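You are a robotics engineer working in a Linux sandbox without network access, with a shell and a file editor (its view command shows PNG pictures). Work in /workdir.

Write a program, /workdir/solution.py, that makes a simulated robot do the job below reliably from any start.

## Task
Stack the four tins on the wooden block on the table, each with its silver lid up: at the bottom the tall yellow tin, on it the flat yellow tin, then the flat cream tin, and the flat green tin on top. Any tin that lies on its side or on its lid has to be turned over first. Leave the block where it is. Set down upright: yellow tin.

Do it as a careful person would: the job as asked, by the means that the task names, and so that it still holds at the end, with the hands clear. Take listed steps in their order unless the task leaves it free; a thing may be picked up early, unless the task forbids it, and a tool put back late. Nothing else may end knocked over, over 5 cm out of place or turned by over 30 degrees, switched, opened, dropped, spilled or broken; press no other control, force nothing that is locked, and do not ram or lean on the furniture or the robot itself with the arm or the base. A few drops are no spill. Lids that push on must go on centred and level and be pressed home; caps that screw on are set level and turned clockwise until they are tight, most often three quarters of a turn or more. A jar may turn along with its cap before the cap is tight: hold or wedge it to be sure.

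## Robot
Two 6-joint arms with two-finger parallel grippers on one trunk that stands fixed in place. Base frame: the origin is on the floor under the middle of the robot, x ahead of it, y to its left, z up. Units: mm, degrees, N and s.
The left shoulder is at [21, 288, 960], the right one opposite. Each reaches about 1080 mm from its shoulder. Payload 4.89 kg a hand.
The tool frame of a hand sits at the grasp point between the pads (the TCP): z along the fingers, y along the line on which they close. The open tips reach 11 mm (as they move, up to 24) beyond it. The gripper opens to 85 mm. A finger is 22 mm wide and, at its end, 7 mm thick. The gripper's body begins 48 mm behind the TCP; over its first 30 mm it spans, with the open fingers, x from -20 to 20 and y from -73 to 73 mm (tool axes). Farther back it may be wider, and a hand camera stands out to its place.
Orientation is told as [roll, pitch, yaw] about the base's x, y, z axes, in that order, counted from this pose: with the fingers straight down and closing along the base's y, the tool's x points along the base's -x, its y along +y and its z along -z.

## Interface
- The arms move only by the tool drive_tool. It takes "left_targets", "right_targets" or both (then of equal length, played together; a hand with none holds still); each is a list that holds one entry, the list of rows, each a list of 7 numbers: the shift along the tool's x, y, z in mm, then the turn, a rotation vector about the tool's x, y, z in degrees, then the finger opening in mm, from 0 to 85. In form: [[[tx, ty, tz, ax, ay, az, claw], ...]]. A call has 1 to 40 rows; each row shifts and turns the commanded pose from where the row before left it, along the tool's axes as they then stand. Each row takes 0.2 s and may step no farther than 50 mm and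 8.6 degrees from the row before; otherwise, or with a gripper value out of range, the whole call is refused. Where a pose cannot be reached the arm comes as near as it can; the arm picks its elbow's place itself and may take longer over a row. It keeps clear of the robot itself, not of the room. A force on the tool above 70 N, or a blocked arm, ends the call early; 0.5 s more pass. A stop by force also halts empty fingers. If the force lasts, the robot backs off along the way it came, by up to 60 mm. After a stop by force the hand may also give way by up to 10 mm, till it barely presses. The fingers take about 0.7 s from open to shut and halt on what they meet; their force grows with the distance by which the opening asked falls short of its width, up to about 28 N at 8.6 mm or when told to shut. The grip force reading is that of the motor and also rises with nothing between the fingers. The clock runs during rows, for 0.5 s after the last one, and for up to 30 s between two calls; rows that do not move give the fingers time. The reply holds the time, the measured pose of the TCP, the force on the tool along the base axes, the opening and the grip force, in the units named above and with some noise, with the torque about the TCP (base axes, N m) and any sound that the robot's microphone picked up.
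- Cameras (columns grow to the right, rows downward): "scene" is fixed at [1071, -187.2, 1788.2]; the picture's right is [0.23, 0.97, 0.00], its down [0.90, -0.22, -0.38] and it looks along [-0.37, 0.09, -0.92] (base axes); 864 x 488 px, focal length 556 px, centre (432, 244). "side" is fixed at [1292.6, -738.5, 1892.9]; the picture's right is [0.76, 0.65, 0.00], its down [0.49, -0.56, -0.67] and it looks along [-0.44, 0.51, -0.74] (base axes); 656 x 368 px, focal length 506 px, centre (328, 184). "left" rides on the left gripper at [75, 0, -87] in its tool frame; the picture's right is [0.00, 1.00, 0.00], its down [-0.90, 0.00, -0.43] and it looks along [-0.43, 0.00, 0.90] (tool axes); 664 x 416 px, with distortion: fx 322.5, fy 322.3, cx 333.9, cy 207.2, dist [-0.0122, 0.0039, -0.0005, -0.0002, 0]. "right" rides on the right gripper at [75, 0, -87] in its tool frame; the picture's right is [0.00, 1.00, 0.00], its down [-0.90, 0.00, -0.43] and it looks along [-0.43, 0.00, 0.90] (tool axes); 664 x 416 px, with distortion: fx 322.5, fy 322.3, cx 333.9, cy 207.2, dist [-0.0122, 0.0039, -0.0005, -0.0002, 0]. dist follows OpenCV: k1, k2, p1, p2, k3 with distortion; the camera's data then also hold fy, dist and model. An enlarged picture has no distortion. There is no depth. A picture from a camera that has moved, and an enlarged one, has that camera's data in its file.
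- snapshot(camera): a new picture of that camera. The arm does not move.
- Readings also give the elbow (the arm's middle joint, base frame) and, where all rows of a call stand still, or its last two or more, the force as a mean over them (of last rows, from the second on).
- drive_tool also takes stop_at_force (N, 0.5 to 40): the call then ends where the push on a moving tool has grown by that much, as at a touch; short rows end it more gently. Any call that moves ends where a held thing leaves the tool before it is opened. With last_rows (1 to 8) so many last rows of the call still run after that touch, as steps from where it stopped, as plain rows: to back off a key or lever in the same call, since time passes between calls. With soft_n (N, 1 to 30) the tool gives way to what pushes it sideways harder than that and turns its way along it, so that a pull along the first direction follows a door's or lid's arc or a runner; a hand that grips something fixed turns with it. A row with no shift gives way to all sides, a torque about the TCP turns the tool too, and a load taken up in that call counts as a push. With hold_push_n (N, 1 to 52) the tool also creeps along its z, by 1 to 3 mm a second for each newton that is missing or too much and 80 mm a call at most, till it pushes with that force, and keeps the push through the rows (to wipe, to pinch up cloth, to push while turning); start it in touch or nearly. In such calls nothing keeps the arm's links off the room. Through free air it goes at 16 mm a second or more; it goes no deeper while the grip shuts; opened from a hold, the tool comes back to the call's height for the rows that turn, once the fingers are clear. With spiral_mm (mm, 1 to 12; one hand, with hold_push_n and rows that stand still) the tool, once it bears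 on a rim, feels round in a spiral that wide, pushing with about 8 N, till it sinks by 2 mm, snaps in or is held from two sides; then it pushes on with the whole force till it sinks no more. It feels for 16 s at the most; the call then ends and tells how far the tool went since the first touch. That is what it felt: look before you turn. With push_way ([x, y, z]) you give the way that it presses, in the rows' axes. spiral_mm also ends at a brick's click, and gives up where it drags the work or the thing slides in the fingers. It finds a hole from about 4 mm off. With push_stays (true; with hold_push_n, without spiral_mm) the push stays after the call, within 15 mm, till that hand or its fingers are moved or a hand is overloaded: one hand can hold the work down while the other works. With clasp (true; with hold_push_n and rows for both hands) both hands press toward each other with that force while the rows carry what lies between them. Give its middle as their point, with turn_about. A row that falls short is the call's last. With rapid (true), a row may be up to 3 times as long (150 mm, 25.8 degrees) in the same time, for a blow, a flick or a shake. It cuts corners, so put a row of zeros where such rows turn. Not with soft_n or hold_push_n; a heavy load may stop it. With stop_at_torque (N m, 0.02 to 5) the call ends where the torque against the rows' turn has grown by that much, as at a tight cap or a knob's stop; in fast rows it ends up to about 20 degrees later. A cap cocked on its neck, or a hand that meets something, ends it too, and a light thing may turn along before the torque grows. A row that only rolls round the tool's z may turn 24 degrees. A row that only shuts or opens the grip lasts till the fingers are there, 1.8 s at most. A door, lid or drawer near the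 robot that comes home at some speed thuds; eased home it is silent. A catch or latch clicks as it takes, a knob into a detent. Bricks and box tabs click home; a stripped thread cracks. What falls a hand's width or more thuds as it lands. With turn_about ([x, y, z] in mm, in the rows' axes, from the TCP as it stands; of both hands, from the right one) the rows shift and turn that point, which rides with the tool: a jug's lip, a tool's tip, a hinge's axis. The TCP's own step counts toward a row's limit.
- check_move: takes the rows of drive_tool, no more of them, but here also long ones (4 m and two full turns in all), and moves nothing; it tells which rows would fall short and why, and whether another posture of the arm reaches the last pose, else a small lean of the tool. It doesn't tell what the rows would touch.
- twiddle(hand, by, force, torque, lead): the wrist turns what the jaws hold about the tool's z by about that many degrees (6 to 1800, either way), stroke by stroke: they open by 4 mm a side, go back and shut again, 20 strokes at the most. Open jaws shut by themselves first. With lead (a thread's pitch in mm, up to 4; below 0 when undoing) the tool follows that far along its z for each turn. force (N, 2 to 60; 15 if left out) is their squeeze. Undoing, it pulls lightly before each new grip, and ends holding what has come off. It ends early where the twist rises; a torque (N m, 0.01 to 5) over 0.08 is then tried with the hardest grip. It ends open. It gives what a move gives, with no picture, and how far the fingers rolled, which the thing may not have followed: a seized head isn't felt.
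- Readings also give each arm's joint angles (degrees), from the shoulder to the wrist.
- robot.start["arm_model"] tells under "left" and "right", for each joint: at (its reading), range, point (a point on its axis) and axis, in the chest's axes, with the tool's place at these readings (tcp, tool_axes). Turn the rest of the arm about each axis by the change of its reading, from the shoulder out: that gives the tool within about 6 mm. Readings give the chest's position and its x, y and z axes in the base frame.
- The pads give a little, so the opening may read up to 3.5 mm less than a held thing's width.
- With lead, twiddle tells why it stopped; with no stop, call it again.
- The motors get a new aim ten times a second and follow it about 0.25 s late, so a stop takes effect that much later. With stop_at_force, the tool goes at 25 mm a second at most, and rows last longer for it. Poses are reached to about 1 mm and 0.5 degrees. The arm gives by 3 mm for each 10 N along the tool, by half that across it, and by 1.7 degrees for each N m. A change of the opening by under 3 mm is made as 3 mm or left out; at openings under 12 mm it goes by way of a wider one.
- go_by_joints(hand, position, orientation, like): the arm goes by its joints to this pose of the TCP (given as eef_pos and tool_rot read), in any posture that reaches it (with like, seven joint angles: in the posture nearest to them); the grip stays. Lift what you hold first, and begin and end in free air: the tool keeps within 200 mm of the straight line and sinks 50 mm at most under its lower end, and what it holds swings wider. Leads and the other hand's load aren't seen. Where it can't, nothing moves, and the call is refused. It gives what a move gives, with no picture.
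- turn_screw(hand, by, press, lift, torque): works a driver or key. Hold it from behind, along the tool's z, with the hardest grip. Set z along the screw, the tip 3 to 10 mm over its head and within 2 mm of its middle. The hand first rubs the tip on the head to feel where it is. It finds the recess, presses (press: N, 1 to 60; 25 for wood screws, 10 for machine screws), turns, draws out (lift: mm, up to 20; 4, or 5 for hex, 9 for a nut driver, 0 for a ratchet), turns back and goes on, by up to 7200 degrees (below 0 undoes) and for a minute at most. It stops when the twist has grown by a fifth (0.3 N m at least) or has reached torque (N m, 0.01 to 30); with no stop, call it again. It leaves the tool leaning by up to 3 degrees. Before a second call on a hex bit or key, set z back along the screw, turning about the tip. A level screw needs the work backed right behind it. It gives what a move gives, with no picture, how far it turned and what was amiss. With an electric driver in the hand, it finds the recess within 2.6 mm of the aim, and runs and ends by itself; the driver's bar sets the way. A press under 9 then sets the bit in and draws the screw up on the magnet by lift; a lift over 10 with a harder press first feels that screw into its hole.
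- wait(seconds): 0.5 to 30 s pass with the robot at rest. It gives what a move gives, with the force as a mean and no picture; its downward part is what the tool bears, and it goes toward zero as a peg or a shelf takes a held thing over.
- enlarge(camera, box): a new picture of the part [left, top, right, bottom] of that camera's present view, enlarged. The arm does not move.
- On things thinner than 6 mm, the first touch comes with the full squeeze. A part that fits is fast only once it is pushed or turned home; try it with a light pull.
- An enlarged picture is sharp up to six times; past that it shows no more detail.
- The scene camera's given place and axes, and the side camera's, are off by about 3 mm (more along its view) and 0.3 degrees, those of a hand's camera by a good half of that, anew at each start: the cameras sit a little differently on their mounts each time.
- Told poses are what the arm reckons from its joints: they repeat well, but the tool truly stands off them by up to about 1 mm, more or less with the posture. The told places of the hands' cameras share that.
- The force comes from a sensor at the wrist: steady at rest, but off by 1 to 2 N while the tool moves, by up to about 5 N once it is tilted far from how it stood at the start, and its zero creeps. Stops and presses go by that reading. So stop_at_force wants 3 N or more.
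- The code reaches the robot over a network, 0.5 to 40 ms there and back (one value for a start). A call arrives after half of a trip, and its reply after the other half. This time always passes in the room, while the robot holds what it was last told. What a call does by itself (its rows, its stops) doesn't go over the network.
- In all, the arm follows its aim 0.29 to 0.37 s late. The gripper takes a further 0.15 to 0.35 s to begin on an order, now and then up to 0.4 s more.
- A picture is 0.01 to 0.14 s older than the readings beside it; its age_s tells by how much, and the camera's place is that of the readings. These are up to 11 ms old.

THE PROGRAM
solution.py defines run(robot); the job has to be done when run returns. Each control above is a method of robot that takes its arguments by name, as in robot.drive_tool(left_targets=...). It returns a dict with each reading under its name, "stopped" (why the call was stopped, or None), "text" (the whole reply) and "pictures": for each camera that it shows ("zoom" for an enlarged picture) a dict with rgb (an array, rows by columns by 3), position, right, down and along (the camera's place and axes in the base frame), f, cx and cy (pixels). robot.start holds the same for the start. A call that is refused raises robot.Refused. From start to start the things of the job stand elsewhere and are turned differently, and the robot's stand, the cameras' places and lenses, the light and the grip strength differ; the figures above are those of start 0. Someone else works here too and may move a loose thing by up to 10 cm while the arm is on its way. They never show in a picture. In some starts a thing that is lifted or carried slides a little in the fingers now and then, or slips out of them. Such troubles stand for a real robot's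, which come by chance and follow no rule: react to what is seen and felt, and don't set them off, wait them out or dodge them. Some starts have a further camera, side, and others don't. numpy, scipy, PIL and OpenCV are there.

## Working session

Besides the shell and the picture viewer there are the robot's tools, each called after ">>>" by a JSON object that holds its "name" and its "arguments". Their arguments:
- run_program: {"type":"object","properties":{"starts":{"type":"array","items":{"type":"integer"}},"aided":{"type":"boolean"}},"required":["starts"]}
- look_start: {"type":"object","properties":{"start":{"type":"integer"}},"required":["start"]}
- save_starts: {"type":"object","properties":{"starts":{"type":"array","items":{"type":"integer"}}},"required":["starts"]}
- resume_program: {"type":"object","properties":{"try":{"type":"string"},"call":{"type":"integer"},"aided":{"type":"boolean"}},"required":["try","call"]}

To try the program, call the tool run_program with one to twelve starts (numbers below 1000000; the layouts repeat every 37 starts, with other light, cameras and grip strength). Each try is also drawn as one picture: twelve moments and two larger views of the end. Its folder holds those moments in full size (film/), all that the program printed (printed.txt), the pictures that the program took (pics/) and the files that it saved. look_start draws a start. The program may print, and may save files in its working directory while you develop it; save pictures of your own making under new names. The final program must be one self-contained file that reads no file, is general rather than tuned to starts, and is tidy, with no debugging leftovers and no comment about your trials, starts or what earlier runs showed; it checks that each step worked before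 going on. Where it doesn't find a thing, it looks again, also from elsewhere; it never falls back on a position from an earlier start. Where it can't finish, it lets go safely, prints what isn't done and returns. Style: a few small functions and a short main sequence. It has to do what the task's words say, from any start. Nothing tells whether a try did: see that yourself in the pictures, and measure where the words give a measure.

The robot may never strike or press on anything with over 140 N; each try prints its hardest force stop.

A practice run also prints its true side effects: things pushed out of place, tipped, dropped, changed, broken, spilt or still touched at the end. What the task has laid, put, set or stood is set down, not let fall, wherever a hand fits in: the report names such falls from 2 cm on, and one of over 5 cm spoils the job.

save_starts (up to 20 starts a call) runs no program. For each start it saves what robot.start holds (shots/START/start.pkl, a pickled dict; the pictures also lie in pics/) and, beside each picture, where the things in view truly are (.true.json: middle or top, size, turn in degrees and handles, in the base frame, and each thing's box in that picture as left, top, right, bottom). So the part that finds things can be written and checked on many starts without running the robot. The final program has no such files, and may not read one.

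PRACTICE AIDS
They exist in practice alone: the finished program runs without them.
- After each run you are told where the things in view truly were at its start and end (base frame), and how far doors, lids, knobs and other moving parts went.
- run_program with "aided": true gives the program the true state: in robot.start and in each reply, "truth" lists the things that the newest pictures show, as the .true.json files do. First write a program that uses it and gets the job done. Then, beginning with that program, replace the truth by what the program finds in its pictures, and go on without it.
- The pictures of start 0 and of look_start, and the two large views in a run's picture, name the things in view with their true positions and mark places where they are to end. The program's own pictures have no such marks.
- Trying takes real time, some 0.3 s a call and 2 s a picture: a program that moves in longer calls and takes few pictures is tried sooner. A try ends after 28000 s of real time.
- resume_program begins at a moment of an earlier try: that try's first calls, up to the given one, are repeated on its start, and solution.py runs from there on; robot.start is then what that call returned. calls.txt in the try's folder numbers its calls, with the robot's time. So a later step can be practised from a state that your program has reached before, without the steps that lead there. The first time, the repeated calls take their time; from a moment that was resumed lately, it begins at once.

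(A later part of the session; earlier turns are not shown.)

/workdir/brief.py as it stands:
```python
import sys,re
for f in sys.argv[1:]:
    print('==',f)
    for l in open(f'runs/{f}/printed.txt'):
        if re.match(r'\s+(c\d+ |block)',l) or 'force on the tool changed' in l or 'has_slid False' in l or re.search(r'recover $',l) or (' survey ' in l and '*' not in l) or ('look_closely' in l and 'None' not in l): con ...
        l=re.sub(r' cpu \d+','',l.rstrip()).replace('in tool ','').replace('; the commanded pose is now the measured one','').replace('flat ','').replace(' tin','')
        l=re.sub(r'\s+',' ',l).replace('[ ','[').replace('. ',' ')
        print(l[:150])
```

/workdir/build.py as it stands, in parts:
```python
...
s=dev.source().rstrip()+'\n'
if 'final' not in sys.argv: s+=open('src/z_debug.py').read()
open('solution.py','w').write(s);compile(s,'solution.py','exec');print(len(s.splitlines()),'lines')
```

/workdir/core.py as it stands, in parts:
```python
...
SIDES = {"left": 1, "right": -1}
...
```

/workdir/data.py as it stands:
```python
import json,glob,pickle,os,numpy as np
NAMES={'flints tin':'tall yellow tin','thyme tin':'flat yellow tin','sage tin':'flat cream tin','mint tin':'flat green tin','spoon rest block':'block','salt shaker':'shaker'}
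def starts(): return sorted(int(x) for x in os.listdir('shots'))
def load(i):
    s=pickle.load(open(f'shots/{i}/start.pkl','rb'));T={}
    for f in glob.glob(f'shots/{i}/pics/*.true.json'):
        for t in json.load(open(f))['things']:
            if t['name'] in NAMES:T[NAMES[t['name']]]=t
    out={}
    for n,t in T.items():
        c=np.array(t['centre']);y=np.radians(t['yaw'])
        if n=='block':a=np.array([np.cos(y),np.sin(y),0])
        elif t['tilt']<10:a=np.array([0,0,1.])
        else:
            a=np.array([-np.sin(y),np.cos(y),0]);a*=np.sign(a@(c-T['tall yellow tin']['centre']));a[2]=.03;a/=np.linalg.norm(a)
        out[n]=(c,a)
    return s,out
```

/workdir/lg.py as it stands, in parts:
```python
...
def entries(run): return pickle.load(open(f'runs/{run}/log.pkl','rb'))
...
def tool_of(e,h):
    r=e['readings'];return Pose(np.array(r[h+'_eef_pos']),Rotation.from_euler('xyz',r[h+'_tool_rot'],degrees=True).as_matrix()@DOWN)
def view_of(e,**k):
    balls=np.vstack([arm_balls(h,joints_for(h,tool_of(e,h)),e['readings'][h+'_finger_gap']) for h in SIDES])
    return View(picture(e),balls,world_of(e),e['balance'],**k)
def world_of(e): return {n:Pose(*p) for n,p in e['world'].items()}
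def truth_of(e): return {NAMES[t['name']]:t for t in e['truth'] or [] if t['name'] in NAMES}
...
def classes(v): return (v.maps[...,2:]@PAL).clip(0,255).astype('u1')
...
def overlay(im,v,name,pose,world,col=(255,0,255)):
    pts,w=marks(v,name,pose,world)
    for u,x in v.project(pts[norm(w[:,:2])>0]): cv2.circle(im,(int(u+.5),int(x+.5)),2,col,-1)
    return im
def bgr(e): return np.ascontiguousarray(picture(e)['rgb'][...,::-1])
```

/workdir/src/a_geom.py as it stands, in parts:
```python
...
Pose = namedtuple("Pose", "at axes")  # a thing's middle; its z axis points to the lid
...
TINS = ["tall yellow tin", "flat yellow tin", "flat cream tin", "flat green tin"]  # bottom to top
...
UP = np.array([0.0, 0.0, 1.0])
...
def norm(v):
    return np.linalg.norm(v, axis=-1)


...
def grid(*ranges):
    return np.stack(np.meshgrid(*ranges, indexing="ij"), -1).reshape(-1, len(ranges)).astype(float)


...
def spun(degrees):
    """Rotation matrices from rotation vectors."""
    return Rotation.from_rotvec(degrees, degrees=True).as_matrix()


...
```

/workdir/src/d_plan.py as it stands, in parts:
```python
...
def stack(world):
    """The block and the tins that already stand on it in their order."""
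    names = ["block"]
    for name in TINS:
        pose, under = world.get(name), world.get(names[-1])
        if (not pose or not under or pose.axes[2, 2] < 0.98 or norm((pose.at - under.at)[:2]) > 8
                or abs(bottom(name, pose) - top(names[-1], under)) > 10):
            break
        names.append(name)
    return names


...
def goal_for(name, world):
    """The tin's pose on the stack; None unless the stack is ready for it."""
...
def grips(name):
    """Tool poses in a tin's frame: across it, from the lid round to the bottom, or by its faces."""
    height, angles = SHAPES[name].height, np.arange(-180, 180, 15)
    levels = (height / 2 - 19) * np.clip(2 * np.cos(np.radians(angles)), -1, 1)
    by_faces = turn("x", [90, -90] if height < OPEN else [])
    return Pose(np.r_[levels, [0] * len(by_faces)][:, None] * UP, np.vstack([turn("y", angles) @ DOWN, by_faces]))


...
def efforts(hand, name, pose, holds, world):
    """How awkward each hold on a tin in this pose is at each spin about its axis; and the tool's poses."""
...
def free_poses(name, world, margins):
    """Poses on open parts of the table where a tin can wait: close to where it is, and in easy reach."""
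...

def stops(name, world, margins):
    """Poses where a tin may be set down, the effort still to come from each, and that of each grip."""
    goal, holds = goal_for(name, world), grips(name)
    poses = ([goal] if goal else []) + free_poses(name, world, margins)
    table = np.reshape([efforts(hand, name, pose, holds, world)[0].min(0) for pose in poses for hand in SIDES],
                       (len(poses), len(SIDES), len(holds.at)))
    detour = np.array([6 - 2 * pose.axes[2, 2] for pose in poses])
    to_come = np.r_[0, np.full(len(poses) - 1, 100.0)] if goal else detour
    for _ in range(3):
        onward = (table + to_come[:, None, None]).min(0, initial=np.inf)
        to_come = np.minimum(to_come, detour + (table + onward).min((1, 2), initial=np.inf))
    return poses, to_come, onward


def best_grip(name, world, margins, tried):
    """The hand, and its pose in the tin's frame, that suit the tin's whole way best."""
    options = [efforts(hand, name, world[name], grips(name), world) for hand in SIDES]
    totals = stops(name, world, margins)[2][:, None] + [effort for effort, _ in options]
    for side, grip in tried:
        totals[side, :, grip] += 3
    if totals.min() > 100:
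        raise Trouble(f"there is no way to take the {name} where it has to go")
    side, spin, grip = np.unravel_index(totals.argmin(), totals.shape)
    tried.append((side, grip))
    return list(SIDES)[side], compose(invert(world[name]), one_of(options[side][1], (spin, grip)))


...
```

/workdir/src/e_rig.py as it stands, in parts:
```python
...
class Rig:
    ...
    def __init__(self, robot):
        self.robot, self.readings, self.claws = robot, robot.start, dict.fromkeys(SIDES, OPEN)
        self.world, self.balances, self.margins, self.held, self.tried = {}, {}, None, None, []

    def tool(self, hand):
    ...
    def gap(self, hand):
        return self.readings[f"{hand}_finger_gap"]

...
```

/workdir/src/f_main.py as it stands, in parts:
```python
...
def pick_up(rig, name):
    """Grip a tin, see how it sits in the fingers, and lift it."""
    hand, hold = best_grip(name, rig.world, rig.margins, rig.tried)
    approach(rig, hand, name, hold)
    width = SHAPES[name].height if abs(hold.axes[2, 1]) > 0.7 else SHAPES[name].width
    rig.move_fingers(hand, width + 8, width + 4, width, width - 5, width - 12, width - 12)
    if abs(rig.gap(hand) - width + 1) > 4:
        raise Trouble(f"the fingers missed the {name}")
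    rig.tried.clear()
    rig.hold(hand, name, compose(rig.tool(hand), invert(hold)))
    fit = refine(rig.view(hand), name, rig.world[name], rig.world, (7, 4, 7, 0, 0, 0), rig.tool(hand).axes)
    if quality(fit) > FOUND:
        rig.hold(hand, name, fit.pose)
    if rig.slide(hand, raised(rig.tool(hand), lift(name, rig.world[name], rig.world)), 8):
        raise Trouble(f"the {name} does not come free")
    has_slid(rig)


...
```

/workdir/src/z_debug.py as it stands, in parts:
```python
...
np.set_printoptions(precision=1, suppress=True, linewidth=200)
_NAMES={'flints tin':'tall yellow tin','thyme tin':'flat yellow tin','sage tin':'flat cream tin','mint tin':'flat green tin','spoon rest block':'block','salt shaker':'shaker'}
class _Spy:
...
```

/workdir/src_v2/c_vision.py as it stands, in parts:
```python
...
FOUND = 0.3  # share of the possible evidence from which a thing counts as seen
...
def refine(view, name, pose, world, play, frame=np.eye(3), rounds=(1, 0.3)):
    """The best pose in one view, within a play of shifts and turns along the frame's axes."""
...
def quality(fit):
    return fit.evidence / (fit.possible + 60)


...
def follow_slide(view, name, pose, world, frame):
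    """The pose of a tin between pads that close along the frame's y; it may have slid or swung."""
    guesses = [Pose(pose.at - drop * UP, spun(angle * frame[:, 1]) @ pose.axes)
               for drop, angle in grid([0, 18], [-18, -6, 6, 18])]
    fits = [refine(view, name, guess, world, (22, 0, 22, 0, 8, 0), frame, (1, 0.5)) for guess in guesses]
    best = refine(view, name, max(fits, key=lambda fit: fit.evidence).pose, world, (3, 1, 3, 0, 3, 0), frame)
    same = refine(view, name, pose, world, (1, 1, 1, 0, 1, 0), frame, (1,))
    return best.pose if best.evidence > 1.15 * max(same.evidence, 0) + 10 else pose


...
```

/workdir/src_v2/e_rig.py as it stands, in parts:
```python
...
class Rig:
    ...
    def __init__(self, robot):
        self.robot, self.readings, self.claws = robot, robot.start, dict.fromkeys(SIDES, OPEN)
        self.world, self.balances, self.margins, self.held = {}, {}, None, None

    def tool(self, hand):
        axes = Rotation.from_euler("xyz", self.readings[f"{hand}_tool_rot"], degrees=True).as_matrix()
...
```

```bash
cd /workdir && python3 brief.py 010_start0 010_start1 010_start2 010_start3 | uniq | cut -c1-150 | grep -v "no way to take"
```

```text
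== 010_start0
[2-6 t=7.6] survey blo:0.73/5067 blo*:0.73/5067 yel:0.52/3866 yel*:0.52/3866 yel:0.56/2530 yel*:0.56/2530 cre:0.28/2511 cre*:0.35/2070 gre:0.39/1954 g
[6-14 t=43.2] pick_up tall yellow right [27.4 2.2 15.1] e=-60.0 gap 71.6 firm True q [8 73 27 134 37 -51.]
 best_stop haste 0.3 from [960.8 32.6 917 ] [-0 0 1.] -> [930.7 -298.1 850 ] [0 0 1.] q [-1 55 83 198 89 -1.]
[20-21 t=53.4] look_closely block blo:0.22/56 None
[21-25 t=53.4] survey blo:0.65/3055 yel:0.44/1256 cre:0.35/1907 gre:0.47/1940 sha:0.14/2562 sha*:0.14/2562
[25-29 t=62.1] lower True off [-0.6 0.6 1 ]
[32-36 t=73.1] survey blo:0.60/3748 yel:0.60/3770 yel:0.52/2530 cre:0.31/2510 gre:0.40/2608 cre*:0.31/2510 sha:0.09/2358 sha*:0.09/2358
[36-44 t=92.9] pick_up yellow right [2.7 2.7 4.7] e=-15.0 gap 65.3 firm True q [-6 37 93 146 88 -6.]
 best_stop haste 0.3 from [783.1 -352.5 827.4] [-0 -0 1.] -> [927 -297.3 925 ] [0 0 1.] q [-1 50 54 119 90 -1.]
[49-53 t=107.0] lower True off [-0.5 0.6 0.9]
[56-60 t=117.3] survey blo:0.60/3715 yel:0.60/2596 yel:0.52/2491 gre:0.41/2608 cre:0.32/2510 cre*:0.32/2510 sha:0.09/2361 sha*:0.09/2361
[60-68 t=141.3] pick_up cream right [-0.2 0.3 -3.2] e=170.5 gap 50.8 firm True q [14 73 40 157 86 -4.]
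 best_stop haste 0.3 from [998.4 -24.4 837.2] [0.3 -0.9 0 ] -> [860 -80 793.] [-0.7 -0.7 0 ] q [14 64 42 106 90 59.]
[71-72 t=149.3] has_slid True q 0.42/0.26 of 275 [-5.5 1.3 9.3] e=-102.6 gap 50.8 firm True fcre err[3.2 -2 -5 ] tilt 90/90
 best_stop haste 0.3 from [864.2 -83 822 ] [-0.7 -0.7 0 ] -> [860 -80 793.] [-0.7 -0.7 0 ] q [14 63 43 106 90 59.]
[74-78 t=161.1] lower True off [0.4 0.5 -5.3]
[81-85 t=173.3] survey blo:0.60/3708 yel:0.60/2557 yel:0.51/2491 gre:0.40/2612 cre:0.43/2379 sha:0.03/2470 sha*:0.08/2360
[85-93 t=195.4] pick_up cream right [4.5 1.2 7.6] e=-45.0 gap 65.3 firm True q [7 53 82 172 63 151.]
 best_stop haste 0.3 from [864.2 -79.3 832.5] [-0.7 -0.7 -0 ] -> [928.6 -296.2 975 ] [0 0 1.] q [3 43 75 162 102 13.]
[102-106 t=216.3] lower True off [0.1 0 -1.1]
[109-113 t=226.8] survey blo:0.59/3654 yel:0.58/2700 yel:0.46/1615 gre:0.40/2608 cre:0.49/2279 sha:0.08/2361 sha*:0.08/2361
[113-121 t=246.9] pick_up green left [2.2 0 7.7] e=-45.0 gap 65.3 firm True q [1 68 42 126 47 112.]
 best_stop haste 0.3 from [960.4 94.4 829.9] [-0.3 1 0 ] -> [860 80 785.] [0 0 1.] q [18 58 79 181 102 13.]
[127-131 t=265.3] lower True off [1.3 0.3 -3 ]
[134-138 t=276.4] survey blo:0.59/3644 yel:0.59/2684 yel:0.47/1598 gre:0.46/2587 cre:0.50/2286 sha:0.10/2561 sha*:0.10/2561
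[138-146 t=294.4] pick_up green right [2 1.9 3.8] e=-15.0 gap 65.7 firm True q [24 67 35 117 89 -6.]
 best_stop haste 0.3 from [856.1 83.4 828.6] [0 0 1.] -> [927.9 -294.2 1025 ] [0 0 1.] q [-1 48 43 106 90 -1.]
[153-157 t=312.2] lower True off [-0.3 -0 1.3]
[160-164 t=321.8] survey blo:0.58/3665 yel:0.59/2696 yel:0.47/1601 gre:0.58/1950 cre:0.38/1382 sha:0.06/2334 sha*:0.06/2334
The fours are stacked on the block.
real 720 robot 321.8 calls 164
== 010_start1
[2-6 t=7.8] survey blo:0.69/5100 blo*:0.69/5100 yel:0.46/3855 yel*:0.46/3855 yel:0.59/2556 yel*:0.59/2556 cre:0.55/1964 cre*:0.55/1964 gre:0.62/1920 g
[6-14 t=43.5] pick_up tall yellow left [17.3 0.3 28.6] e=-30.0 gap 71.7 firm True q [8 59 38 116 114 49.]
 best_stop haste 0.3 from [963.6 251 917.7] [0 -0 1.] -> [880.9 -87.4 850 ] [0 0 1.] q [27 65 39 131 103 24.]
[21-25 t=61.5] lower True off [-0.9 0 -1.6]
[32-40 t=89.7] pick_up yellow right [1.6 -0.3 6.3] e=-15.0 gap 65.7 firm True q [3 47 76 138 91 3.]
 best_stop haste 0.3 from [850.6 -244.9 827.2] [-0 0 1.] -> [878.8 -85.4 925 ] [0 0 1.] q [13 51 51 118 90 -2.]
[45-49 t=104.3] lower True off [-0.2 -1.1 -0.1]
[56-64 t=134.9] pick_up cream left [3.7 0.5 7.3] e=-45.0 gap 66.0 firm True q [17 69 39 114 135 -99.]
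 best_stop haste 0.3 from [921.5 202.9 831.5] [-0.4 -0.9 -0 ] -> [881.2 -87.8 975 ] [0 0 1.] q [22 53 56 154 85 -5.]
[71-75 t=155.6] lower True off [-0.2 0.1 -3.5]
[82-90 t=184.6] pick_up green left [-0.4 0.9 3.4] e=-146.7 gap 51.3 firm True q [-3 64 41 118 83 -27.]
 best_stop haste 0.3 from [984.1 313 831.7] [0.4 0.9 0 ] -> [760 240 793.] [0.7 0.7 0 ] q [7 49 69 106 99 -37.]
[94-98 t=198.9] lower True off [-0.3 0.7 -1 ]
[112-113 t=228.6] has_slid True q 0.52/0.19 of 309 [-12.2 0.2 15 ] e=-42.2 gap 63.3 firm False fgre err[0.5 0.2 -1.1] tilt 87/88
[105-113 t=228.6] pick_up green left [-12.2 0.2 15 ] e=-42.2 gap 63.3 firm False q [-5 59 48 69 63 30.]
 best_stop haste 15 from [762.5 239.2 815.9] [0.7 0.7 0 ] -> [760 240 793.] [0.7 0.7 0 ] q [-6 61 47 68 62 29.]
[115-119 t=239.3] lower True off [-0.6 -0.9 -1.4]
[126-134 t=269.6] pick_up green left [3.3 -0.1 9 ] e=-45.0 gap 65.7 firm True q [-5 59 48 69 64 30.]
 best_stop haste 0.3 from [757.8 234.8 830.8] [0.7 0.7 -0 ] -> [877.9 -85.2 1025 ] [0 0 1.] q [22 50 55 149 85 -5.]
 call 137 t=276.7 stopped in row 11 (left hand): the held thing left the tool {} [836.5, 64.5, 1044.2] [0.7, 0.5, -0.4] 54.9
Setback: the green has slipped out of the fingers.
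[141-145 t=289.0] survey blo:0.61/3923 yel:0.56/3024 yel:0.56/1580 cre:0.60/2498 sha:0.41/2128 gre:0.55/1787 gre*:0.55/1787
Not stacked: green
real 713 robot 326.4 calls 186
== 010_start2
[2-6 t=7.5] survey blo:0.66/5177 blo*:0.66/5185 yel:0.55/3809 yel*:0.55/3809 yel:0.59/2531 yel*:0.59/2531 cre:0.48/2344 cre*:0.48/2344 gre:0.57/1917 g
[6-14 t=40.7] pick_up tall yellow left [16.6 -0.1 29.2] e=-30.0 gap 72.2 firm True q [-2 44 66 125 64 -58.]
 best_stop haste 0.3 from [881.8 205 917.3] [0 0 1.] -> [938.2 -21 850 ] [0 0 1.] q [15 65 37 130 76 -26.]
[19-23 t=55.5] lower True off [0.3 -0.6 -2.7]
[30-38 t=82.9] pick_up yellow right [4.8 0.1 4.1] e=-30.0 gap 65.9 firm True q [2 55 67 153 91 2.]
 best_stop haste 0.3 from [939.4 -257.4 828.3] [-0 0 1.] -> [940.3 -22.4 925 ] [0 0 1.] q [17 60 42 132 91 1.]
[43-47 t=97.0] lower True off [-0.2 0.4 1.5]
[54-62 t=125.8] pick_up cream left [-0.4 1 3.8] e=-82.2 gap 51.4 firm True q [10 64 37 100 90 38.]
 best_stop haste 0.3 from [887 135.6 831.1] [0.5 -0.9 0 ] -> [750 110 793.] [-0 -1 0.] q [13 54 58 98 87 13.]
[64-68 t=138.3] lower True off [0.7 -0.6 -3.1]
[75-83 t=167.8] pick_up cream left [2.4 0.3 8.9] e=-45.0 gap 65.1 firm True q [26 60 49 85 129 -55.]
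 best_stop haste 0.3 from [747 113.1 830.1] [0 -1 -0.] -> [942.3 -21.1 975 ] [0 0 1.] q [20 57 49 151 93 3.]
[90-94 t=187.6] lower True off [0.5 0.4 -3.4]
[108-109 t=218.2] has_slid True q 0.33/0.11 of 284 [-21.8 -0.5 26.2] e=-60.3 gap 59.2 firm False fgre err[0.5 -1.3 -3.4] tilt 90/89
[101-109 t=218.2] pick_up green left [-21.8 -0.5 26.2] e=-60.3 gap 59.2 firm False q [-7 48 77 137 62 115.]
 best_stop haste 15 from [861.5 276.7 801.6] [-0.5 0.9 -0 ] -> [860 280 793.] [-0.5 0.9 0 ] q [-7 48 77 137 63 114.]
[111-115 t=229.0] lower True off [0.4 -0.4 -3.1]
[122-130 t=261.3] pick_up green left [2.3 -0.8 5.7] e=-60.0 gap 65.1 firm True q [-8 48 75 131 61 105.]
 best_stop haste 0.3 from [861.8 281 831.4] [-0.4 0.9 0 ] -> [941.1 -20.4 1025 ] [0 0 1.] q [20 55 56 171 94 2.]
[138-139 t=274.1] look_closely cream cre:0.29/258 None
[139-143 t=274.1] survey blo:0.59/2007 yel:0.63/1542 yel:0.50/813 cre:0.45/1469 sha:0.34/1146 sha*:0.41/862
[143-147 t=283.0] lower True off [-0.5 -0.3 -2.1]
[150-154 t=293.8] survey blo:0.62/3745 yel:0.56/2707 yel:0.54/1403 cre:0.46/1642 gre:0.57/2406 sha:0.33/1705 sha*:0.38/1421
The fours are stacked on the block.
real 652 robot 293.8 calls 154
== 010_start3
[2-6 t=7.2] survey blo:0.70/5127 blo*:0.70/5127 yel:0.53/3911 yel*:0.53/3911 yel:0.56/2424 yel*:0.56/2424 cre:0.48/2076 cre*:0.48/2076 gre:0.59/2099 g
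[6-14 t=42.6] pick_up tall yellow right [17.1 0.5 26.6] e=-30.0 gap 71.2 firm True q [32 58 44 131 91 2.]
 best_stop haste 0.3 from [796 191.2 917.8] [0 0 1.] -> [943.2 -33 850 ] [0 0 1.] q [16 62 46 138 90 1.]
[19-23 t=57.1] lower True off [-0.5 -0.1 0.7]
Setback: the fingers missed the yellow.
[39-43 t=95.3] survey blo:0.63/3890 yel:0.62/3856 yel:-0.07/2375 cre:0.48/2575 gre:0.61/2411 sha:0.38/2807 yel*:0.56/2307
[43-51 t=113.1] pick_up yellow right [4.3 0 6.7] e=-45.0 gap 65.5 firm True q [1 49 92 186 90 1.]
 best_stop haste 0.3 from [870.7 -272.4 825.8] [-0 -0 1.] -> [946.6 -34.7 925 ] [0 0 1.] q [16 57 57 159 90 0.]
[56-60 t=128.5] lower True off [0.3 0.4 2.4]
Setback: the fingers missed the cream.
[80-88 t=186.2] pick_up cream left [-2.6 1 -2.6] e=-90.0 gap 62.9 firm True q [6 54 56 110 90 26.]
 best_stop haste 0.3 from [857.5 209.8 836.9] [0.9 0.3 -0 ] -> [720 -20 793.] [0.7 -0.7 0 ] q [24 52 67 119 90 -21.]
 call 89 t=190.8 stopped in row 10 (left hand): the held thing left the tool {} [821.7, 78.5, 849.4] [0.1, 0.2, -0.4] 54.1
Setback: the cream has slipped out of the fingers.
[93-97 t=203.8] survey blo:0.62/3881 yel:0.55/2824 gre:0.61/2405 sha:0.36/2559 yel:0.55/2503 cre:0.53/2457 cre*:0.53/2457
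[97-105 t=225.5] pick_up cream left [-2.2 1.1 -1.2] e=-90.0 gap 62.9 firm True q [14 50 53 103 90 0.]
 best_stop haste 0.3 from [815.4 91.8 901.2] [1 -0.2 0 ] -> [730 -100 793.] [0.7 -0.7 0 ] q [29 60 51 111 90 -16.]
[109-113 t=239.3] lower True off [0.4 -0.3 1.9]
[120-128 t=268.6] pick_up cream right [4.9 1.3 5.4] e=-45.0 gap 65.3 firm True q [4 56 54 78 57 40.]
 best_stop haste 0.3 from [733 -101.1 834.2] [0.7 -0.7 0 ] -> [943.3 -32.2 975 ] [0 0 1.] q [16 54 55 154 91 1.]
[135-139 t=286.3] lower True off [0.9 0.4 -0.3]
[153-154 t=316.0] has_slid True q 0.13/0.04 of 300 [-21 0.1 21.9] e=-24.0 gap 65.5 firm False fgre err[-9.1 -3.3 -3.6] tilt 69/31
[146-154 t=316.0] pick_up green left [-21 0.1 21.9] e=-24.0 gap 65.5 firm False q [19 43 102 184 116 -151.]
 best_stop haste 15 from [735.9 158.7 804.4] [-0.9 -0.3 0.4] -> [740 160 785.] [0 0 1.] q [0 44 84 124 66 -101.]
[155-156 t=320.1] has_slid True q 0.39/0.14 of 416 [-11.9 0.2 26.8] e=6.8 gap 65.5 firm True fgre err[0.2 0.5 0.5] tilt 13/14
 best_stop haste 0.3 from [747.2 150.5 809.5] [-0.2 0.1 1 ] -> [750 150 785.] [0 0 1.] q [12 45 78 124 97 -103.]
[157-158 t=323.5] has_slid True q 0.55/0.39 of 421 [-8.3 0.5 24.8] e=15.1 gap 65.5 firm True fgre err[2.4 3.3 2.6] tilt 8/8
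 best_stop haste 0.3 from [751.4 152.3 828.6] [0.1 0.1 1 ] -> [750 150 785.] [0 0 1.] q [16 45 78 126 105 -98.]
[160-164 t=332.9] lower True off [0.6 -0.6 3.3]
[171-179 t=361.7] pick_up green right [2.9 0.6 3.6] e=-30.0 gap 65.3 firm True q [30 54 69 153 86 -6.]
 best_stop haste 0.3 from [747.5 146.6 827.6] [0 0 1.] -> [942 -33.9 1025 ] [0 0 1.] q [16 57 34 121 90 1.]
[186-190 t=379.0] lower True off [-0 -0.3 0.8]
The fours are stacked on the block.
real 837 robot 389.6 calls 197
```

View /workdir/runs/010_start1/film.png

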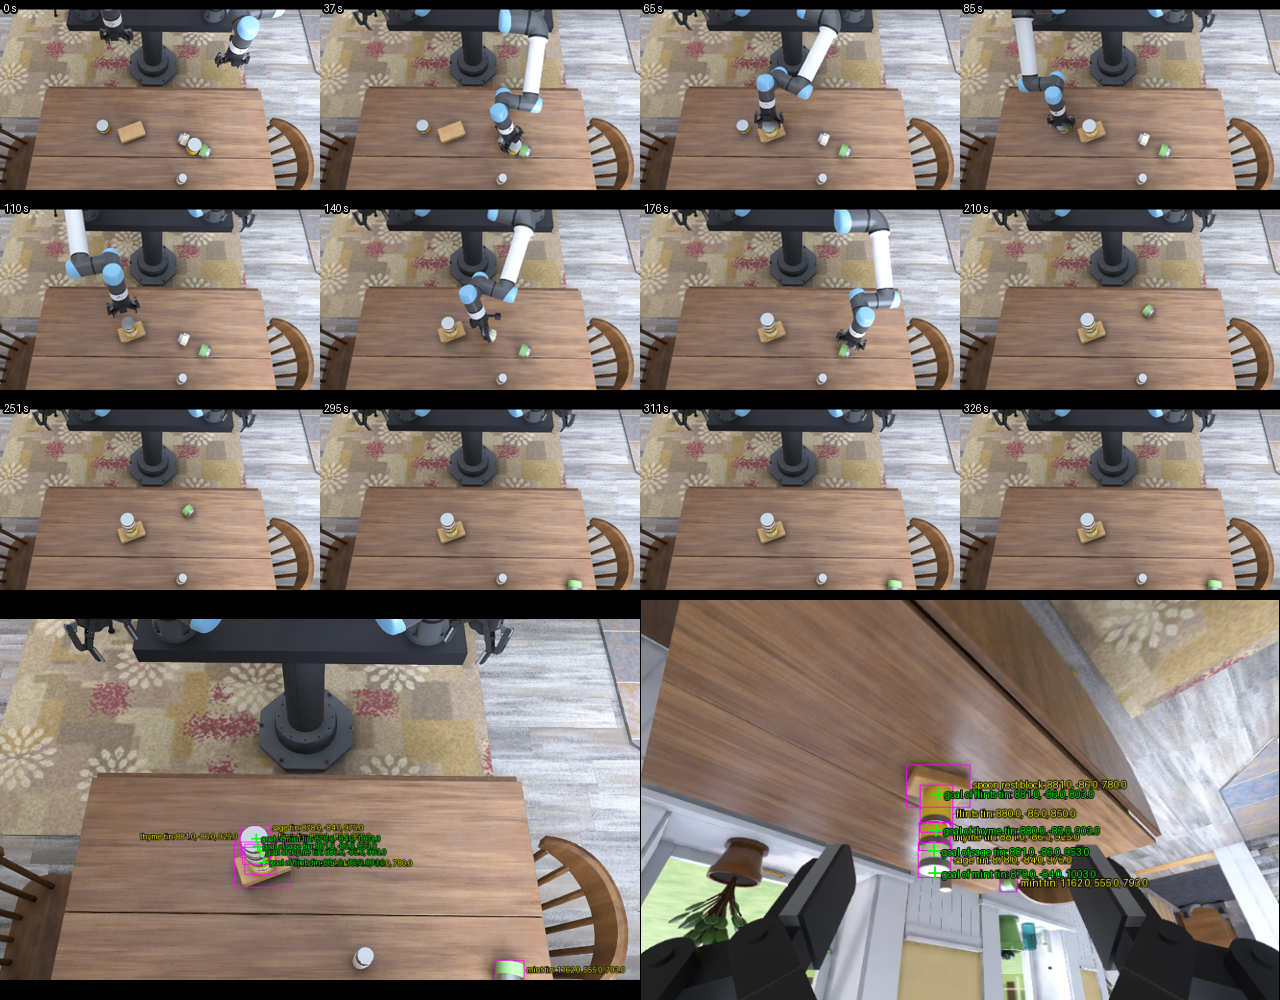

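```bash
cd /workdir && grep -n -B7 -A5 "fingers missed" runs/010_start3/printed.txt | cut -c1-260; sed -n 25,45p runs/010_start3/calls.txt | cut -c1-200
```

```text
17-      c22 t=57.1 rows 23 claw 60 gap 71.2 grip 35.4 [944.9, -33.1, 882.2] [0.7, 0.3, 1.6]
18-[22-23 t=57.1 cpu 0] has_slid False q 0.50/0.50 of 533 in tool [17.1  0.5 26.6] e=-30.0 gap 71.2 firm True tyel err[-1.8  0.1  0.7] tilt 0/0
19-[19-23 t=57.1 cpu 0] lower True off [-0.5 -0.1  0.7]
20-[26-30 t=68.0 cpu 1] survey blo:0.64/3893 yel:0.62/3856 yel:0.56/2424 cre:0.48/2578 gre:0.61/2404 sha:0.38/2835
21-      block err[ 1.3 -1.2 -0. ] tilt 0/0 | tyel err[ 1.6 -1.8  0. ] tilt 0/0 | fyel err[0.1 1.8 0. ] tilt 0/0 | fcre err[-1.2  0.6  1. ] tilt 90/88 | fgre err[ 1.3 -0.7  0. ] tilt 90/88 | shaker err[ 3.3 -3.3  0. ] tilt 0/0
22-[31-32 t=74.2 cpu 0] look_closely flat yellow tin yel:0.61/477 [ 921.  -268.6  785. ] [0. 0. 1.] err[-1.   0.4  0. ]
23-      c35 t=82.3 rows 8 claw 54 gap 54.3 grip 0.1 [922.0, -269.6, 790.9] [0.1, 0.4, 0.2]
24:Setback: the fingers missed the flat yellow tin.
25-[35-38 t=90.4 cpu 0] recover 
26-[39-43 t=95.3 cpu 3] survey blo:0.63/3890 yel:0.62/3856 yel:-0.07/2375 cre:0.48/2575 gre:0.61/2411 sha:0.38/2807 yel*:0.56/2307
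27-      block err[ 1.3 -1.5 -0. ] tilt 0/0 | tyel err[ 1.6 -1.7  0. ] tilt 0/0 | fyel err[0.3 1.2 0. ] tilt 0/0 | fcre err[-1.2  0.5  1. ] tilt 90/88 | fgre err[ 1.3 -0.6  0. ] tilt 90/88 | shaker err[ 3.1 -3.3  0. ] tilt 0/0
28-[44-45 t=102.9 cpu 0] look_closely flat yellow tin yel:0.59/451 [ 868.7 -272.1  785. ] [0. 0. 1.] err[-1.3  0.9  0. ]
29-      c48 t=110.9 rows 8 claw 54 gap 65.5 grip 33.7 [868.4, -272.4, 791.9] [0.2, -0.4, 0.2]
--
42-      c59 t=128.5 rows 22 claw 54 gap 65.5 grip 32.8 [941.9, -32.8, 935.2] [0.3, -0.1, 1.4]
43-[59-60 t=128.5 cpu 0] has_slid False q 0.44/0.39 of 303 in tool [4.3 0.  6.7] e=-45.0 gap 65.5 firm True fyel err[1.5 0.6 1.4] tilt 0/2
44-[56-60 t=128.5 cpu 0] lower True off [0.3 0.4 2.4]
45-[63-67 t=139.5 cpu 1] survey blo:0.64/3881 yel:0.56/2824 cre:0.49/2576 gre:0.61/2411 sha:0.36/2611 yel:0.55/2503
46-      block err[ 1.2 -1.4 -0. ] tilt 0/0 | tyel err[ 3.3 -4.1  0. ] tilt 0/0 | fyel err[1.2 0.8 0. ] tilt 0/0 | fcre err[-1.1  0.5  1. ] tilt 90/88 | fgre err[ 1.3 -0.7  0. ] tilt 90/88 | shaker err[ 3.  -3.7  0. ] tilt 0/0
47-[68-69 t=146.4 cpu 0] look_closely flat cream tin cre:0.51/356 [859.2 213.3 793. ] [0.9 0.3 0. ] err[-1.8  4.3  1. ]
48-      c72 t=154.9 rows 8 claw 38 gap 53.3 grip 35.4 [858.9, 212.9, 793.0] [0.2, -0.1, 0.9]
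49:Setback: the fingers missed the flat cream tin.
50-[72-75 t=162.8 cpu 0] recover 
51-[76-80 t=167.7 cpu 1] survey blo:0.64/3881 yel:0.56/2794 cre:0.48/2580 gre:0.62/2411 sha:0.37/2547 yel:0.55/2504
52-      block err[ 1.2 -1.1 -0. ] tilt 0/0 | tyel err[ 3.3 -4.4  0. ] tilt 0/0 | fyel err[1.2 0.8 0. ] tilt 0/0 | fcre err[-1.   0.4  1. ] tilt 90/88 | fgre err[ 1.4 -1.1  0. ] tilt 90/88 | shaker err[ 3.3 -3.8  0. ] tilt 0/0
53-[81-82 t=175.4 cpu 0] look_closely flat cream tin cre:0.45/463 [855.3 207.7 793. ] [ 0.9  0.3 -0. ] err[-5.7 -1.3  1. ]
54-      c85 t=183.9 rows 8 claw 54 gap 62.9 grip 34.8 [855.4, 208.2, 792.6] [-0.3, -0.7, 0.9]
25 62.9 s drive_tool
26 68.0 s drive_tool
27 68.0 s snapshot
28 68.1 s snapshot
29 68.2 s snapshot
30 68.4 s snapshot
31 74.2 s drive_tool
32 74.2 s snapshot
33 76.0 s drive_tool
34 79.7 s drive_tool
35 82.3 s drive_tool
36 85.0 s drive_tool
37 87.9 s drive_tool
38 90.4 s wait
39 95.3 s drive_tool
40 95.3 s snapshot
41 95.4 s snapshot
42 95.5 s snapshot
43 95.7 s snapshot
44 102.9 s drive_tool
45 102.9 s snapshot
```

```bash
cd /workdir && cat > show.py <<'EOF'
import sys
from lg import *
run=sys.argv[1];ns=list(map(int,sys.argv[2:]));E={e['n']:e for e in entries(run)};tiles=[]
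for n in ns:
    e=E[n];v=view_of(e);im=bgr(e);w=world_of(e)
    for name,p in w.items(): overlay(im,v,name,p,w)
    cv2.putText(im,f"{n} {e['cam']} {e['where'][-3:]}",(5,15),0,.45,(0,0,255),1)
    tiles.append(np.hstack([cv2.resize(im,(664,416)),cv2.resize(classes(v),(664,416))]))
cv2.imwrite('v/show.png',np.vstack(tiles))
EOF
OMP_NUM_THREADS=1 python3 show.py 010_start3 69 82 154
```

```text
(no output)
```

View /workdir/v/show.png

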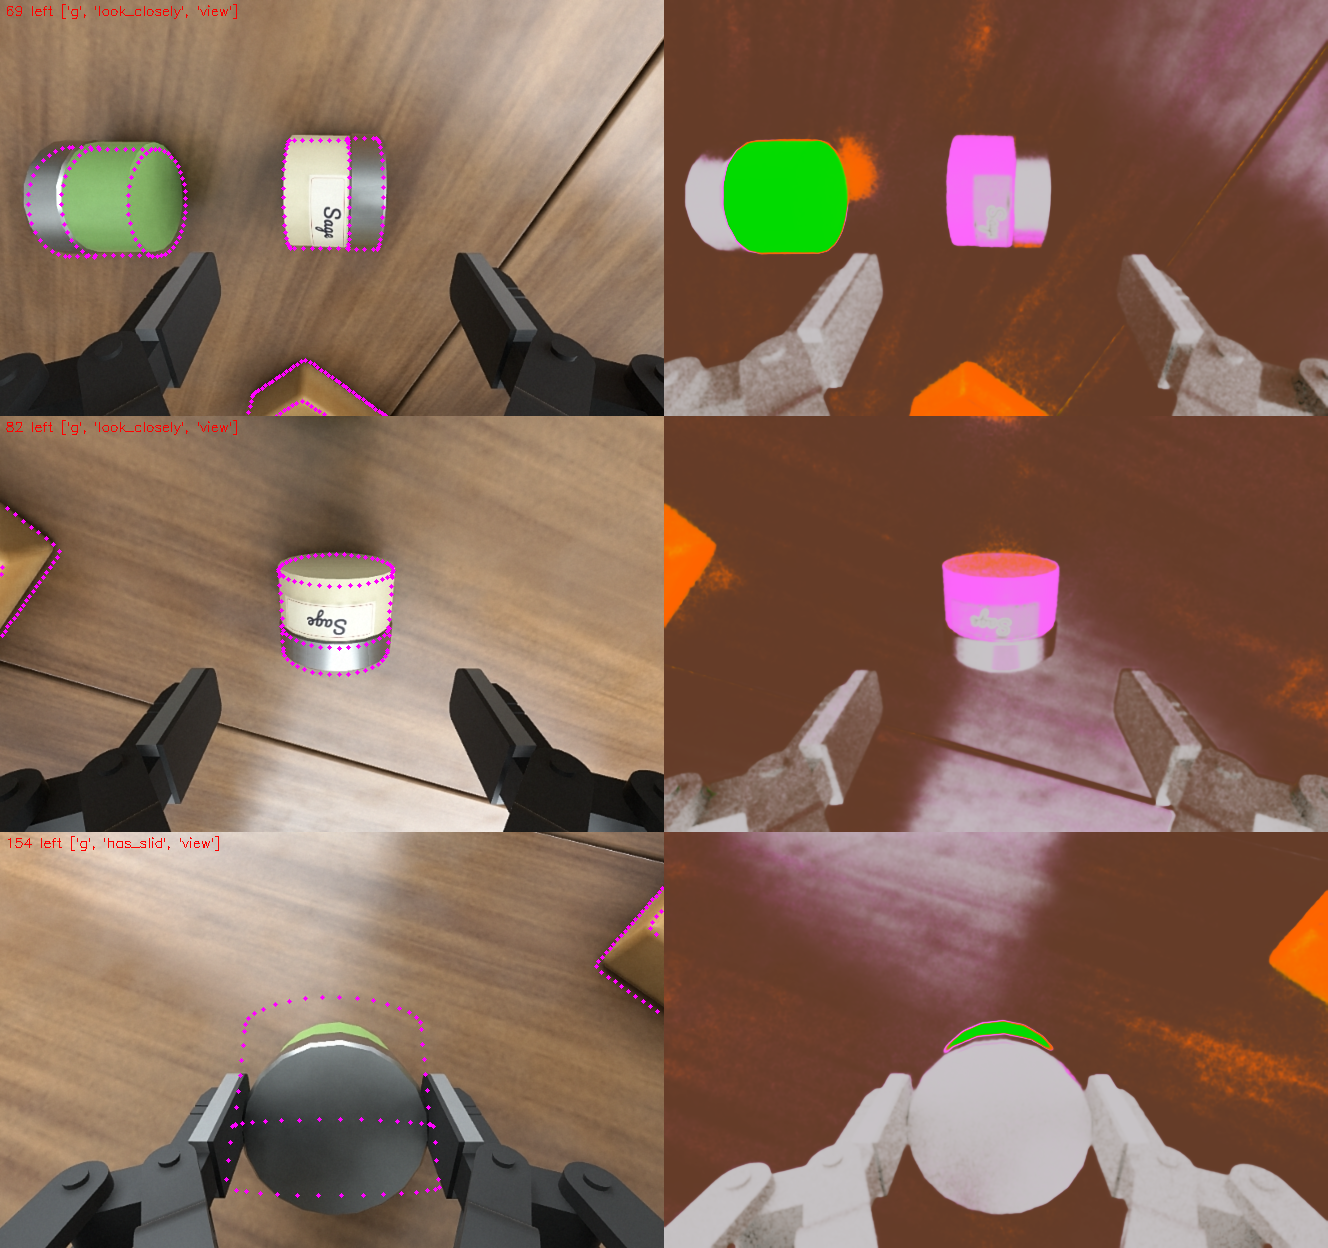

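```bash
cd /workdir && python3 - <<'EOF'
p='src/d_plan.py';s=open(p).read()
a=s.index('def stops(');b=s.index('def best_grip(')
s=s[:a]+'''def stops(name, world, margins):
    """Poses where a tin may be set down, the effort still to come from each, and that of each grip.

    A tin is stood lid up on the table before it is taken up to the stack.
    """
    goal, holds = goal_for(name, world), grips(name)
    poses = ([goal] if goal else []) + free_poses(name, world, margins)
    table = np.reshape([efforts(hand, name, pose, holds, world)[0].min(0) for pose in poses for hand in SIDES],
                       (len(poses), len(SIDES), len(holds.at)))
    upness = np.array([pose.axes[2, 2] for pose in poses])
    detour, to_come = 6 - 2 * upness, np.where(upness > 0.9, 4.0, 100)
    if goal:
        to_come = np.minimum(to_come + (table + table[0]).min((1, 2)), 100)
        detour[0], to_come[0] = np.inf, 0 if world[name].axes[2, 2] > 0.9 else np.inf
    for _ in range(3):
        onward = (table + to_come[:, None, None]).min(0, initial=np.inf)
        to_come = np.minimum(to_come, detour + (table + onward).min((1, 2), initial=np.inf))
    return poses, to_come, onward


'''+s[b:]
s=s.replace("norm((pose.at - under.at)[:2]) > 8","norm((pose.at - under.at)[:2]) > 11")
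s=s.replace('''    for side, grip in tried:
        totals[side, :, grip] += 3
''','''    for side, grip in tried:
        totals[side, :, grip] += 1.5
''')
open(p,'w').write(s)
p='src/c_vision.py';s=open(p).read()
a=s.index('    guesses = [Pose(pose.at - drop');b=s.index('    same = refine(')
s=s[:a]+'''    for swing in (18, 78):
        guesses = [Pose(pose.at - drop * UP, spun(angle * frame[:, 1]) @ pose.axes)
                   for drop, angle in grid([0, 18], np.arange(-swing, swing + 1, 12))]
        fits = [refine(view, name, guess, world, (22, 0, 22, 0, 8, 0), frame, (1, 0.5)) for guess in guesses]
        best = refine(view, name, max(fits, key=lambda fit: fit.evidence).pose, world, (3, 1, 3, 0, 3, 0), frame)
        if quality(best) > FOUND:
            break
'''+s[b:]
open(p,'w').write(s)
p='src/f_main.py';s=open(p).read()
s=s.replace("if abs(rig.gap(hand) - width + 1) > 4:","if abs(rig.gap(hand) - width) > 5:")
s=s.replace("    rig.tried.clear()\n","")
s=s.replace("best_grip(name, rig.world, rig.margins, rig.tried)","best_grip(name, rig.world, rig.margins, rig.tried[name])")
open(p,'w').write(s)
p='src/e_rig.py';s=open(p).read()
s=s.replace('''        self.world, self.balances, self.margins, self.held, self.tried = {}, {}, None, None, []
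''','''        self.world, self.balances, self.margins, self.held = {}, {}, None, None
        self.tried = {name: [] for name in TINS}  # the grips used so far, so that a new try differs
''')
open(p,'w').write(s)
p='src/z_debug.py';s=open(p).read()
s=s.replace("_NAMES={","import builtins\n_log=open('debug.txt','w')\ndef print(*a):\n    builtins.print(*a,file=_log,flush=True)\n    if str(a[0]).startswith(('Setback','Making','The four','Not stacked','real')): builtins.print(*a)\n_NAMES={",1)
open(p,'w').write(s)
p='brief.py';s=open(p).read()
s=s.replace("printed.txt","debug.txt")
open(p,'w').write(s)
EOF
export OMP_NUM_THREADS=1; python3 build.py && sed -i 's/ps+=f. in .*$/pass/' tp.py && (python3 tp.py 0 1 2 3 > o1.txt & python3 tp.py 4 5 8 9 > o2.txt; wait; cat o1.txt o2.txt | cut -c1-140); python3 - <<'EOF'
from lg import *
import time
e={e['n']:e for e in entries('010_start3')}[154];v=view_of(e);w=world_of(e);n='flat green tin';t=time.time()
p=follow_slide(v,n,w[n],w,tool_of(e,'left').axes);print(p.at,np.degrees(np.arccos(p.axes[2,2])),truth_of(e)[n]['centre'],truth_of(e)[n]['tilt'],time.time()-t)
EOF
```

```text
1024 lines
0 12s
  tall yell r e= -45 [ 10  79  22 123  50 -57] [ -1  50  80 175  89  -1] room 40 z 923-958 legs 3 0s
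  flat yell r e= -15 [ -6  41  95 151  88  -6] [ -1  50  54 119  90  -1] room 40 z 833-987 legs 2 0s
  flat crea r e=-164 [ 15  81  21 131  91   1] [ 14  64  42 106  90  59] room 40 z 835-855 legs 2 0s STAGE [860. -80. 793.] [-0.7 -0.7  0. ]
  flat crea r e= -45 [  7  57  81 176  64 151] [ 18  59  78 181 102  13] room 40 z 833-853 legs 4 0s STAGE [860. -80. 785.] [0. 0. 1.]
  flat crea r e= -15 [ 14  57  62 134  90  -1] [ -1  48  49 113  90  -1] room 40 z 833-1032 legs 2 1s
  flat gree l e= -45 [  1  71  43 130  47 112] [ 18  59  78 181 102  13] room 40 z 833-849 legs 3 0s STAGE [860.  80. 785.] [0. 0. 1.]
  flat gree r e= -15 [ 23  69  37 121  88  -6] [ -1  48  43 106  90  -1] room 40 z 833-1077 legs 3 0s
1 12s
  tall yell l e= -30 [  8  64  45 128 114  49] [ 27  65  40 132 103  24] room 40 z 923-958 legs 2 0s
  flat yell r e= -15 [  3  50  76 141  91   3] [ 13  52  51 117  90  -2] room 40 z 833-981 legs 2 1s
  flat crea l e= -45 [ 17  72  38 115 135 -97] [ 10  49 103 195  76 -14] room 40 z 833-853 legs 3 0s STAGE [750. 100. 785.] [0. 0. 1.]
  flat crea r e= -15 [ 28  56  63 135  89  -2] [ 13  50  46 111  90  -2] room 40 z 833-1028 legs 3 1s
  flat gree l e=-173 [ -3  67  42 122  83 -26] [  4  44  82 126  90 -41] room 40 z 835-839 legs 2 0s STAGE [760. 240. 793.] [0.7 0.7 0. ]
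  flat gree l e= -45 [-6 61 50 73 63 30] [  5  47 109 201  93   3] room 40 z 833-858 legs 3 1s STAGE [760. 240. 785.] [0. 0. 1.]
  flat gree r e= -15 [ 35  74  27 116  87 -10] [ 13  50  39 104  90  -2] room 40 z 833-1077 legs 3 1s
2 12s
  tall yell l e= -30 [ -2  51  71 137  64 -58] [ 15  66  38 130  76 -26] room 40 z 923-963 legs 2 0s
  flat yell r e= -30 [  2  59  67 156  91   2] [ 17  60  43 132  91   2] room 40 z 833-977 legs 2 0s
  flat crea l e=-159 [ 10  66  39 105  90  41] [ 14  48  75 123  90  14] room 40 z 835-854 legs 2 0s STAGE [750. 110. 793.] [-0. -1.  0.]
  flat crea l e= -45 [ 26  63  49  88 129 -55] [ 14  49 103 197  89  -1] room 40 z 833-860 legs 3 1s STAGE [750. 110. 785.] [0. 0. 1.]
  flat crea r e= -30 [ 28  55  74 160  89  -1] [ 17  58  39 127  91   2] room 40 z 833-1028 legs 2 1s
  flat gree l e=  60 [ -7  51  78 142  63 -64] [ 0 61 57 77 42 40] room 40 z 833-854 legs 4 0s STAGE [750. 110. 785.] [0. 0. 1.]
  flat gree r e= -30 [ 28  55  74 160  89  -1] [ 15  57  33 119  82 -13] room 40 z 833-1082 legs 3 0s
3 11s
  tall yell r e= -30 [ 32  63  49 142  91   2] [ 16  62  46 138  90   1] room 40 z 923-953 legs 2 0s
  flat yell r e= -30 [  1  56  73 159  91   1] [ 16  59  44 133  90   1] room 40 z 833-976 legs 2 0s
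  flat crea l e= -90 [  5  57  56 113  90  26] [ 28  62  47 109  90 -17] room 39 z 834-858 legs 2 0s STAGE [ 740. -100.  793.] [ 0.7 -0.7  0
  flat crea r e= -45 [ 4 61 51 79 58 39] [ 15  49 104 198  90   0] room 40 z 833-860 legs 3 0s STAGE [ 740. -100.  785.] [0. 0. 1.]
  flat crea r e= -30 [ 15  44  99 173  90   0] [ 16  57  40 127  90   1] room 40 z 833-1035 legs 2 0s
  flat gree l e= -45 [  19   48  102  189  116 -151] [  5  47 109 199  76 -15] room 40 z 833-854 legs 4 0s STAGE [740. 160. 785.] [0. 0. 1.]
  flat gree r e= -30 [ 31  58  69 157  89  -2] [ 16  57  34 121  90   1] room 40 z 833-1078 legs 3 0s
4 12s
  tall yell l e= -30 [  6  61  50 123  62 -66] [ 21  65  37 121  66 -50] room 40 z 923-961 legs 2 0s
  flat yell r e=   0 [ -3  38  94 132  90  -3] [11 54 42 96 90 -4] room 40 z 833-987 legs 2 1s
  flat crea l e= -45 [ -2  62  58 122  45  92] [ 20  50 101 194 104  15] room 40 z 833-861 legs 3 0s STAGE [740.  90. 785.] [0. 0. 1.]
  flat crea r e= -15 [ 28  55  67 137  89  -2] [ 11  43  59 117  89  -4] room 40 z 833-1029 legs 3 1s
  flat gree l e= 173 [ 19  69  38 121  96  21] [ 23  53  65 118  90 -22] room 36 z 835-843 legs 2 1s STAGE [730. -10. 793.] [-0.7 -0.7  0. ]
  flat gree r e= -45 [ 15  50 100 190  69 158] [ 24  51  97 193  96   6] room 40 z 833-859 legs 4 1s STAGE [730. -10. 785.] [0. 0. 1.]
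  flat gree r e= -15 [ 22  47  82 144  92   7] [ 11  42  54 111  89  -4] room 40 z 833-1083 legs 3 1s
5 12s
  tall yell r e= -30 [ 32  63  50 143  91   1] [ 12  57  55 142  89  -2] room 40 z 923-955 legs 2 0s
  flat yell r e= -15 [  3  57  62 134  87 -11] [ 13  63  29 107  89  -2] room 40 z 867-988 legs 2 1s
  flat crea l e= -90 [  5  56  59 115  90  30] [ 27  62  46 108  90 -18] room 39 z 834-871 legs 3 1s STAGE [750. -90. 793.] [ 0.7 -0.7  0. ]
  flat crea r e= -45 [ 5 63 47 78 57 40] [ 16  50 102 196  90   0] room 40 z 833-850 legs 3 1s STAGE [750. -90. 785.] [0. 0. 1.]
  flat crea r e= -30 [ 16  45  96 172  90   0] [ 12  52  49 131  89  -2] room 40 z 833-1038 legs 2 1s
  flat gree l e= -45 [  21   49   98  181  122 -142] [  9  47 108 200  84  -6] room 40 z 833-859 legs 4 0s STAGE [740. 150. 785.] [0. 0. 1.]
  flat gree r e= -30 [ 32  58  70 157  92   4] [ 12  51  44 125  89  -2] room 40 z 833-1081 legs 3 0s
8 12s
  tall yell l e= -15 [ 10  63  41 119  85 -19] [ 28  64  34 113  90  -2] room 40 z 923-954 legs 2 0s
  flat yell r e=   0 [  3  66  39 105  90   3] [ 11  47  55 101  90  -4] room 40 z 870-984 legs 2 0s
  flat crea l e= -45 [  1  57  80 174  62 147] [ 22  55  86 185 105  16] room 39 z 833-852 legs 4 0s STAGE [800.  50. 785.] [0. 0. 1.]
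  flat crea r e=   0 [ 24  66  39 105  90  -6] [11 46 49 95 90 -4] room 40 z 833-1031 legs 2 1s
  flat gree l e= 120 [  9  72  37 135  73 149] [ -7  44  87 127  60  82] room 40 z 835-844 legs 2 0s STAGE [760. 240. 793.] [-0. -1.  0.]
  flat gree l e= -45 [ 17  55  68 106 132 -66] [  5  47 109 201  93   3] room 40 z 833-854 legs 3 0s STAGE [760. 240. 785.] [0. 0. 1.]
  flat gree r e= -15 [ 35  74  27 116  87 -10] [ 12  36  63 114  93  11] room 40 z 833-1077 legs 3 0s
9 13s
  tall yell l e= -30 [ 14  63  50 142  97  12] [ 27  54  61 145  96  10] room 40 z 923-964 legs 2 0s
  flat yell r e=   0 [  1  40  89 130  90   1] [14 50 48 98 90 -1] room 40 z 833-978 legs 2 0s
  flat crea l e= 179 [ 13  64  46 122  80 141] [ 11  55  61 116  90 101] room 40 z 835-842 legs 2 0s STAGE [820. 140. 793.] [-1.  0.  0.]
  flat crea r e= -45 [  34   68   56  163  113 -154] [ 25  65  64 172  76 -15] room 40 z 833-854 legs 4 0s STAGE [820. 140. 785.] [0. 0. 1.]
  flat crea l e= -15 [ 10  50  77 142  89  -5] [ 25  55  37 107  89  -5] room 40 z 833-1036 legs 2 0s
  flat gree l e=-144 [  5  78  24 123  68 -44] [  4  44  82 126  90 -41] room 40 z 835-843 legs 2 0s STAGE [760. 240. 793.] [0.7 0.7 0. ]
  flat gree l e= -45 [-6 61 50 73 63 30] [  5  47 109 201  93   3] room 40 z 833-858 legs 3 0s STAGE [760. 240. 785.] [0. 0. 1.]
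  flat gree r e= -15 [ 35  74  27 116  87 -10] [ 14  39  59 113  90  -1] room 40 z 833-1079 legs 3 0s
[745.8 162.6 810.8] 30.331078749496367 [745.0, 162.0, 808.0] 31 0.7872219085693359
```

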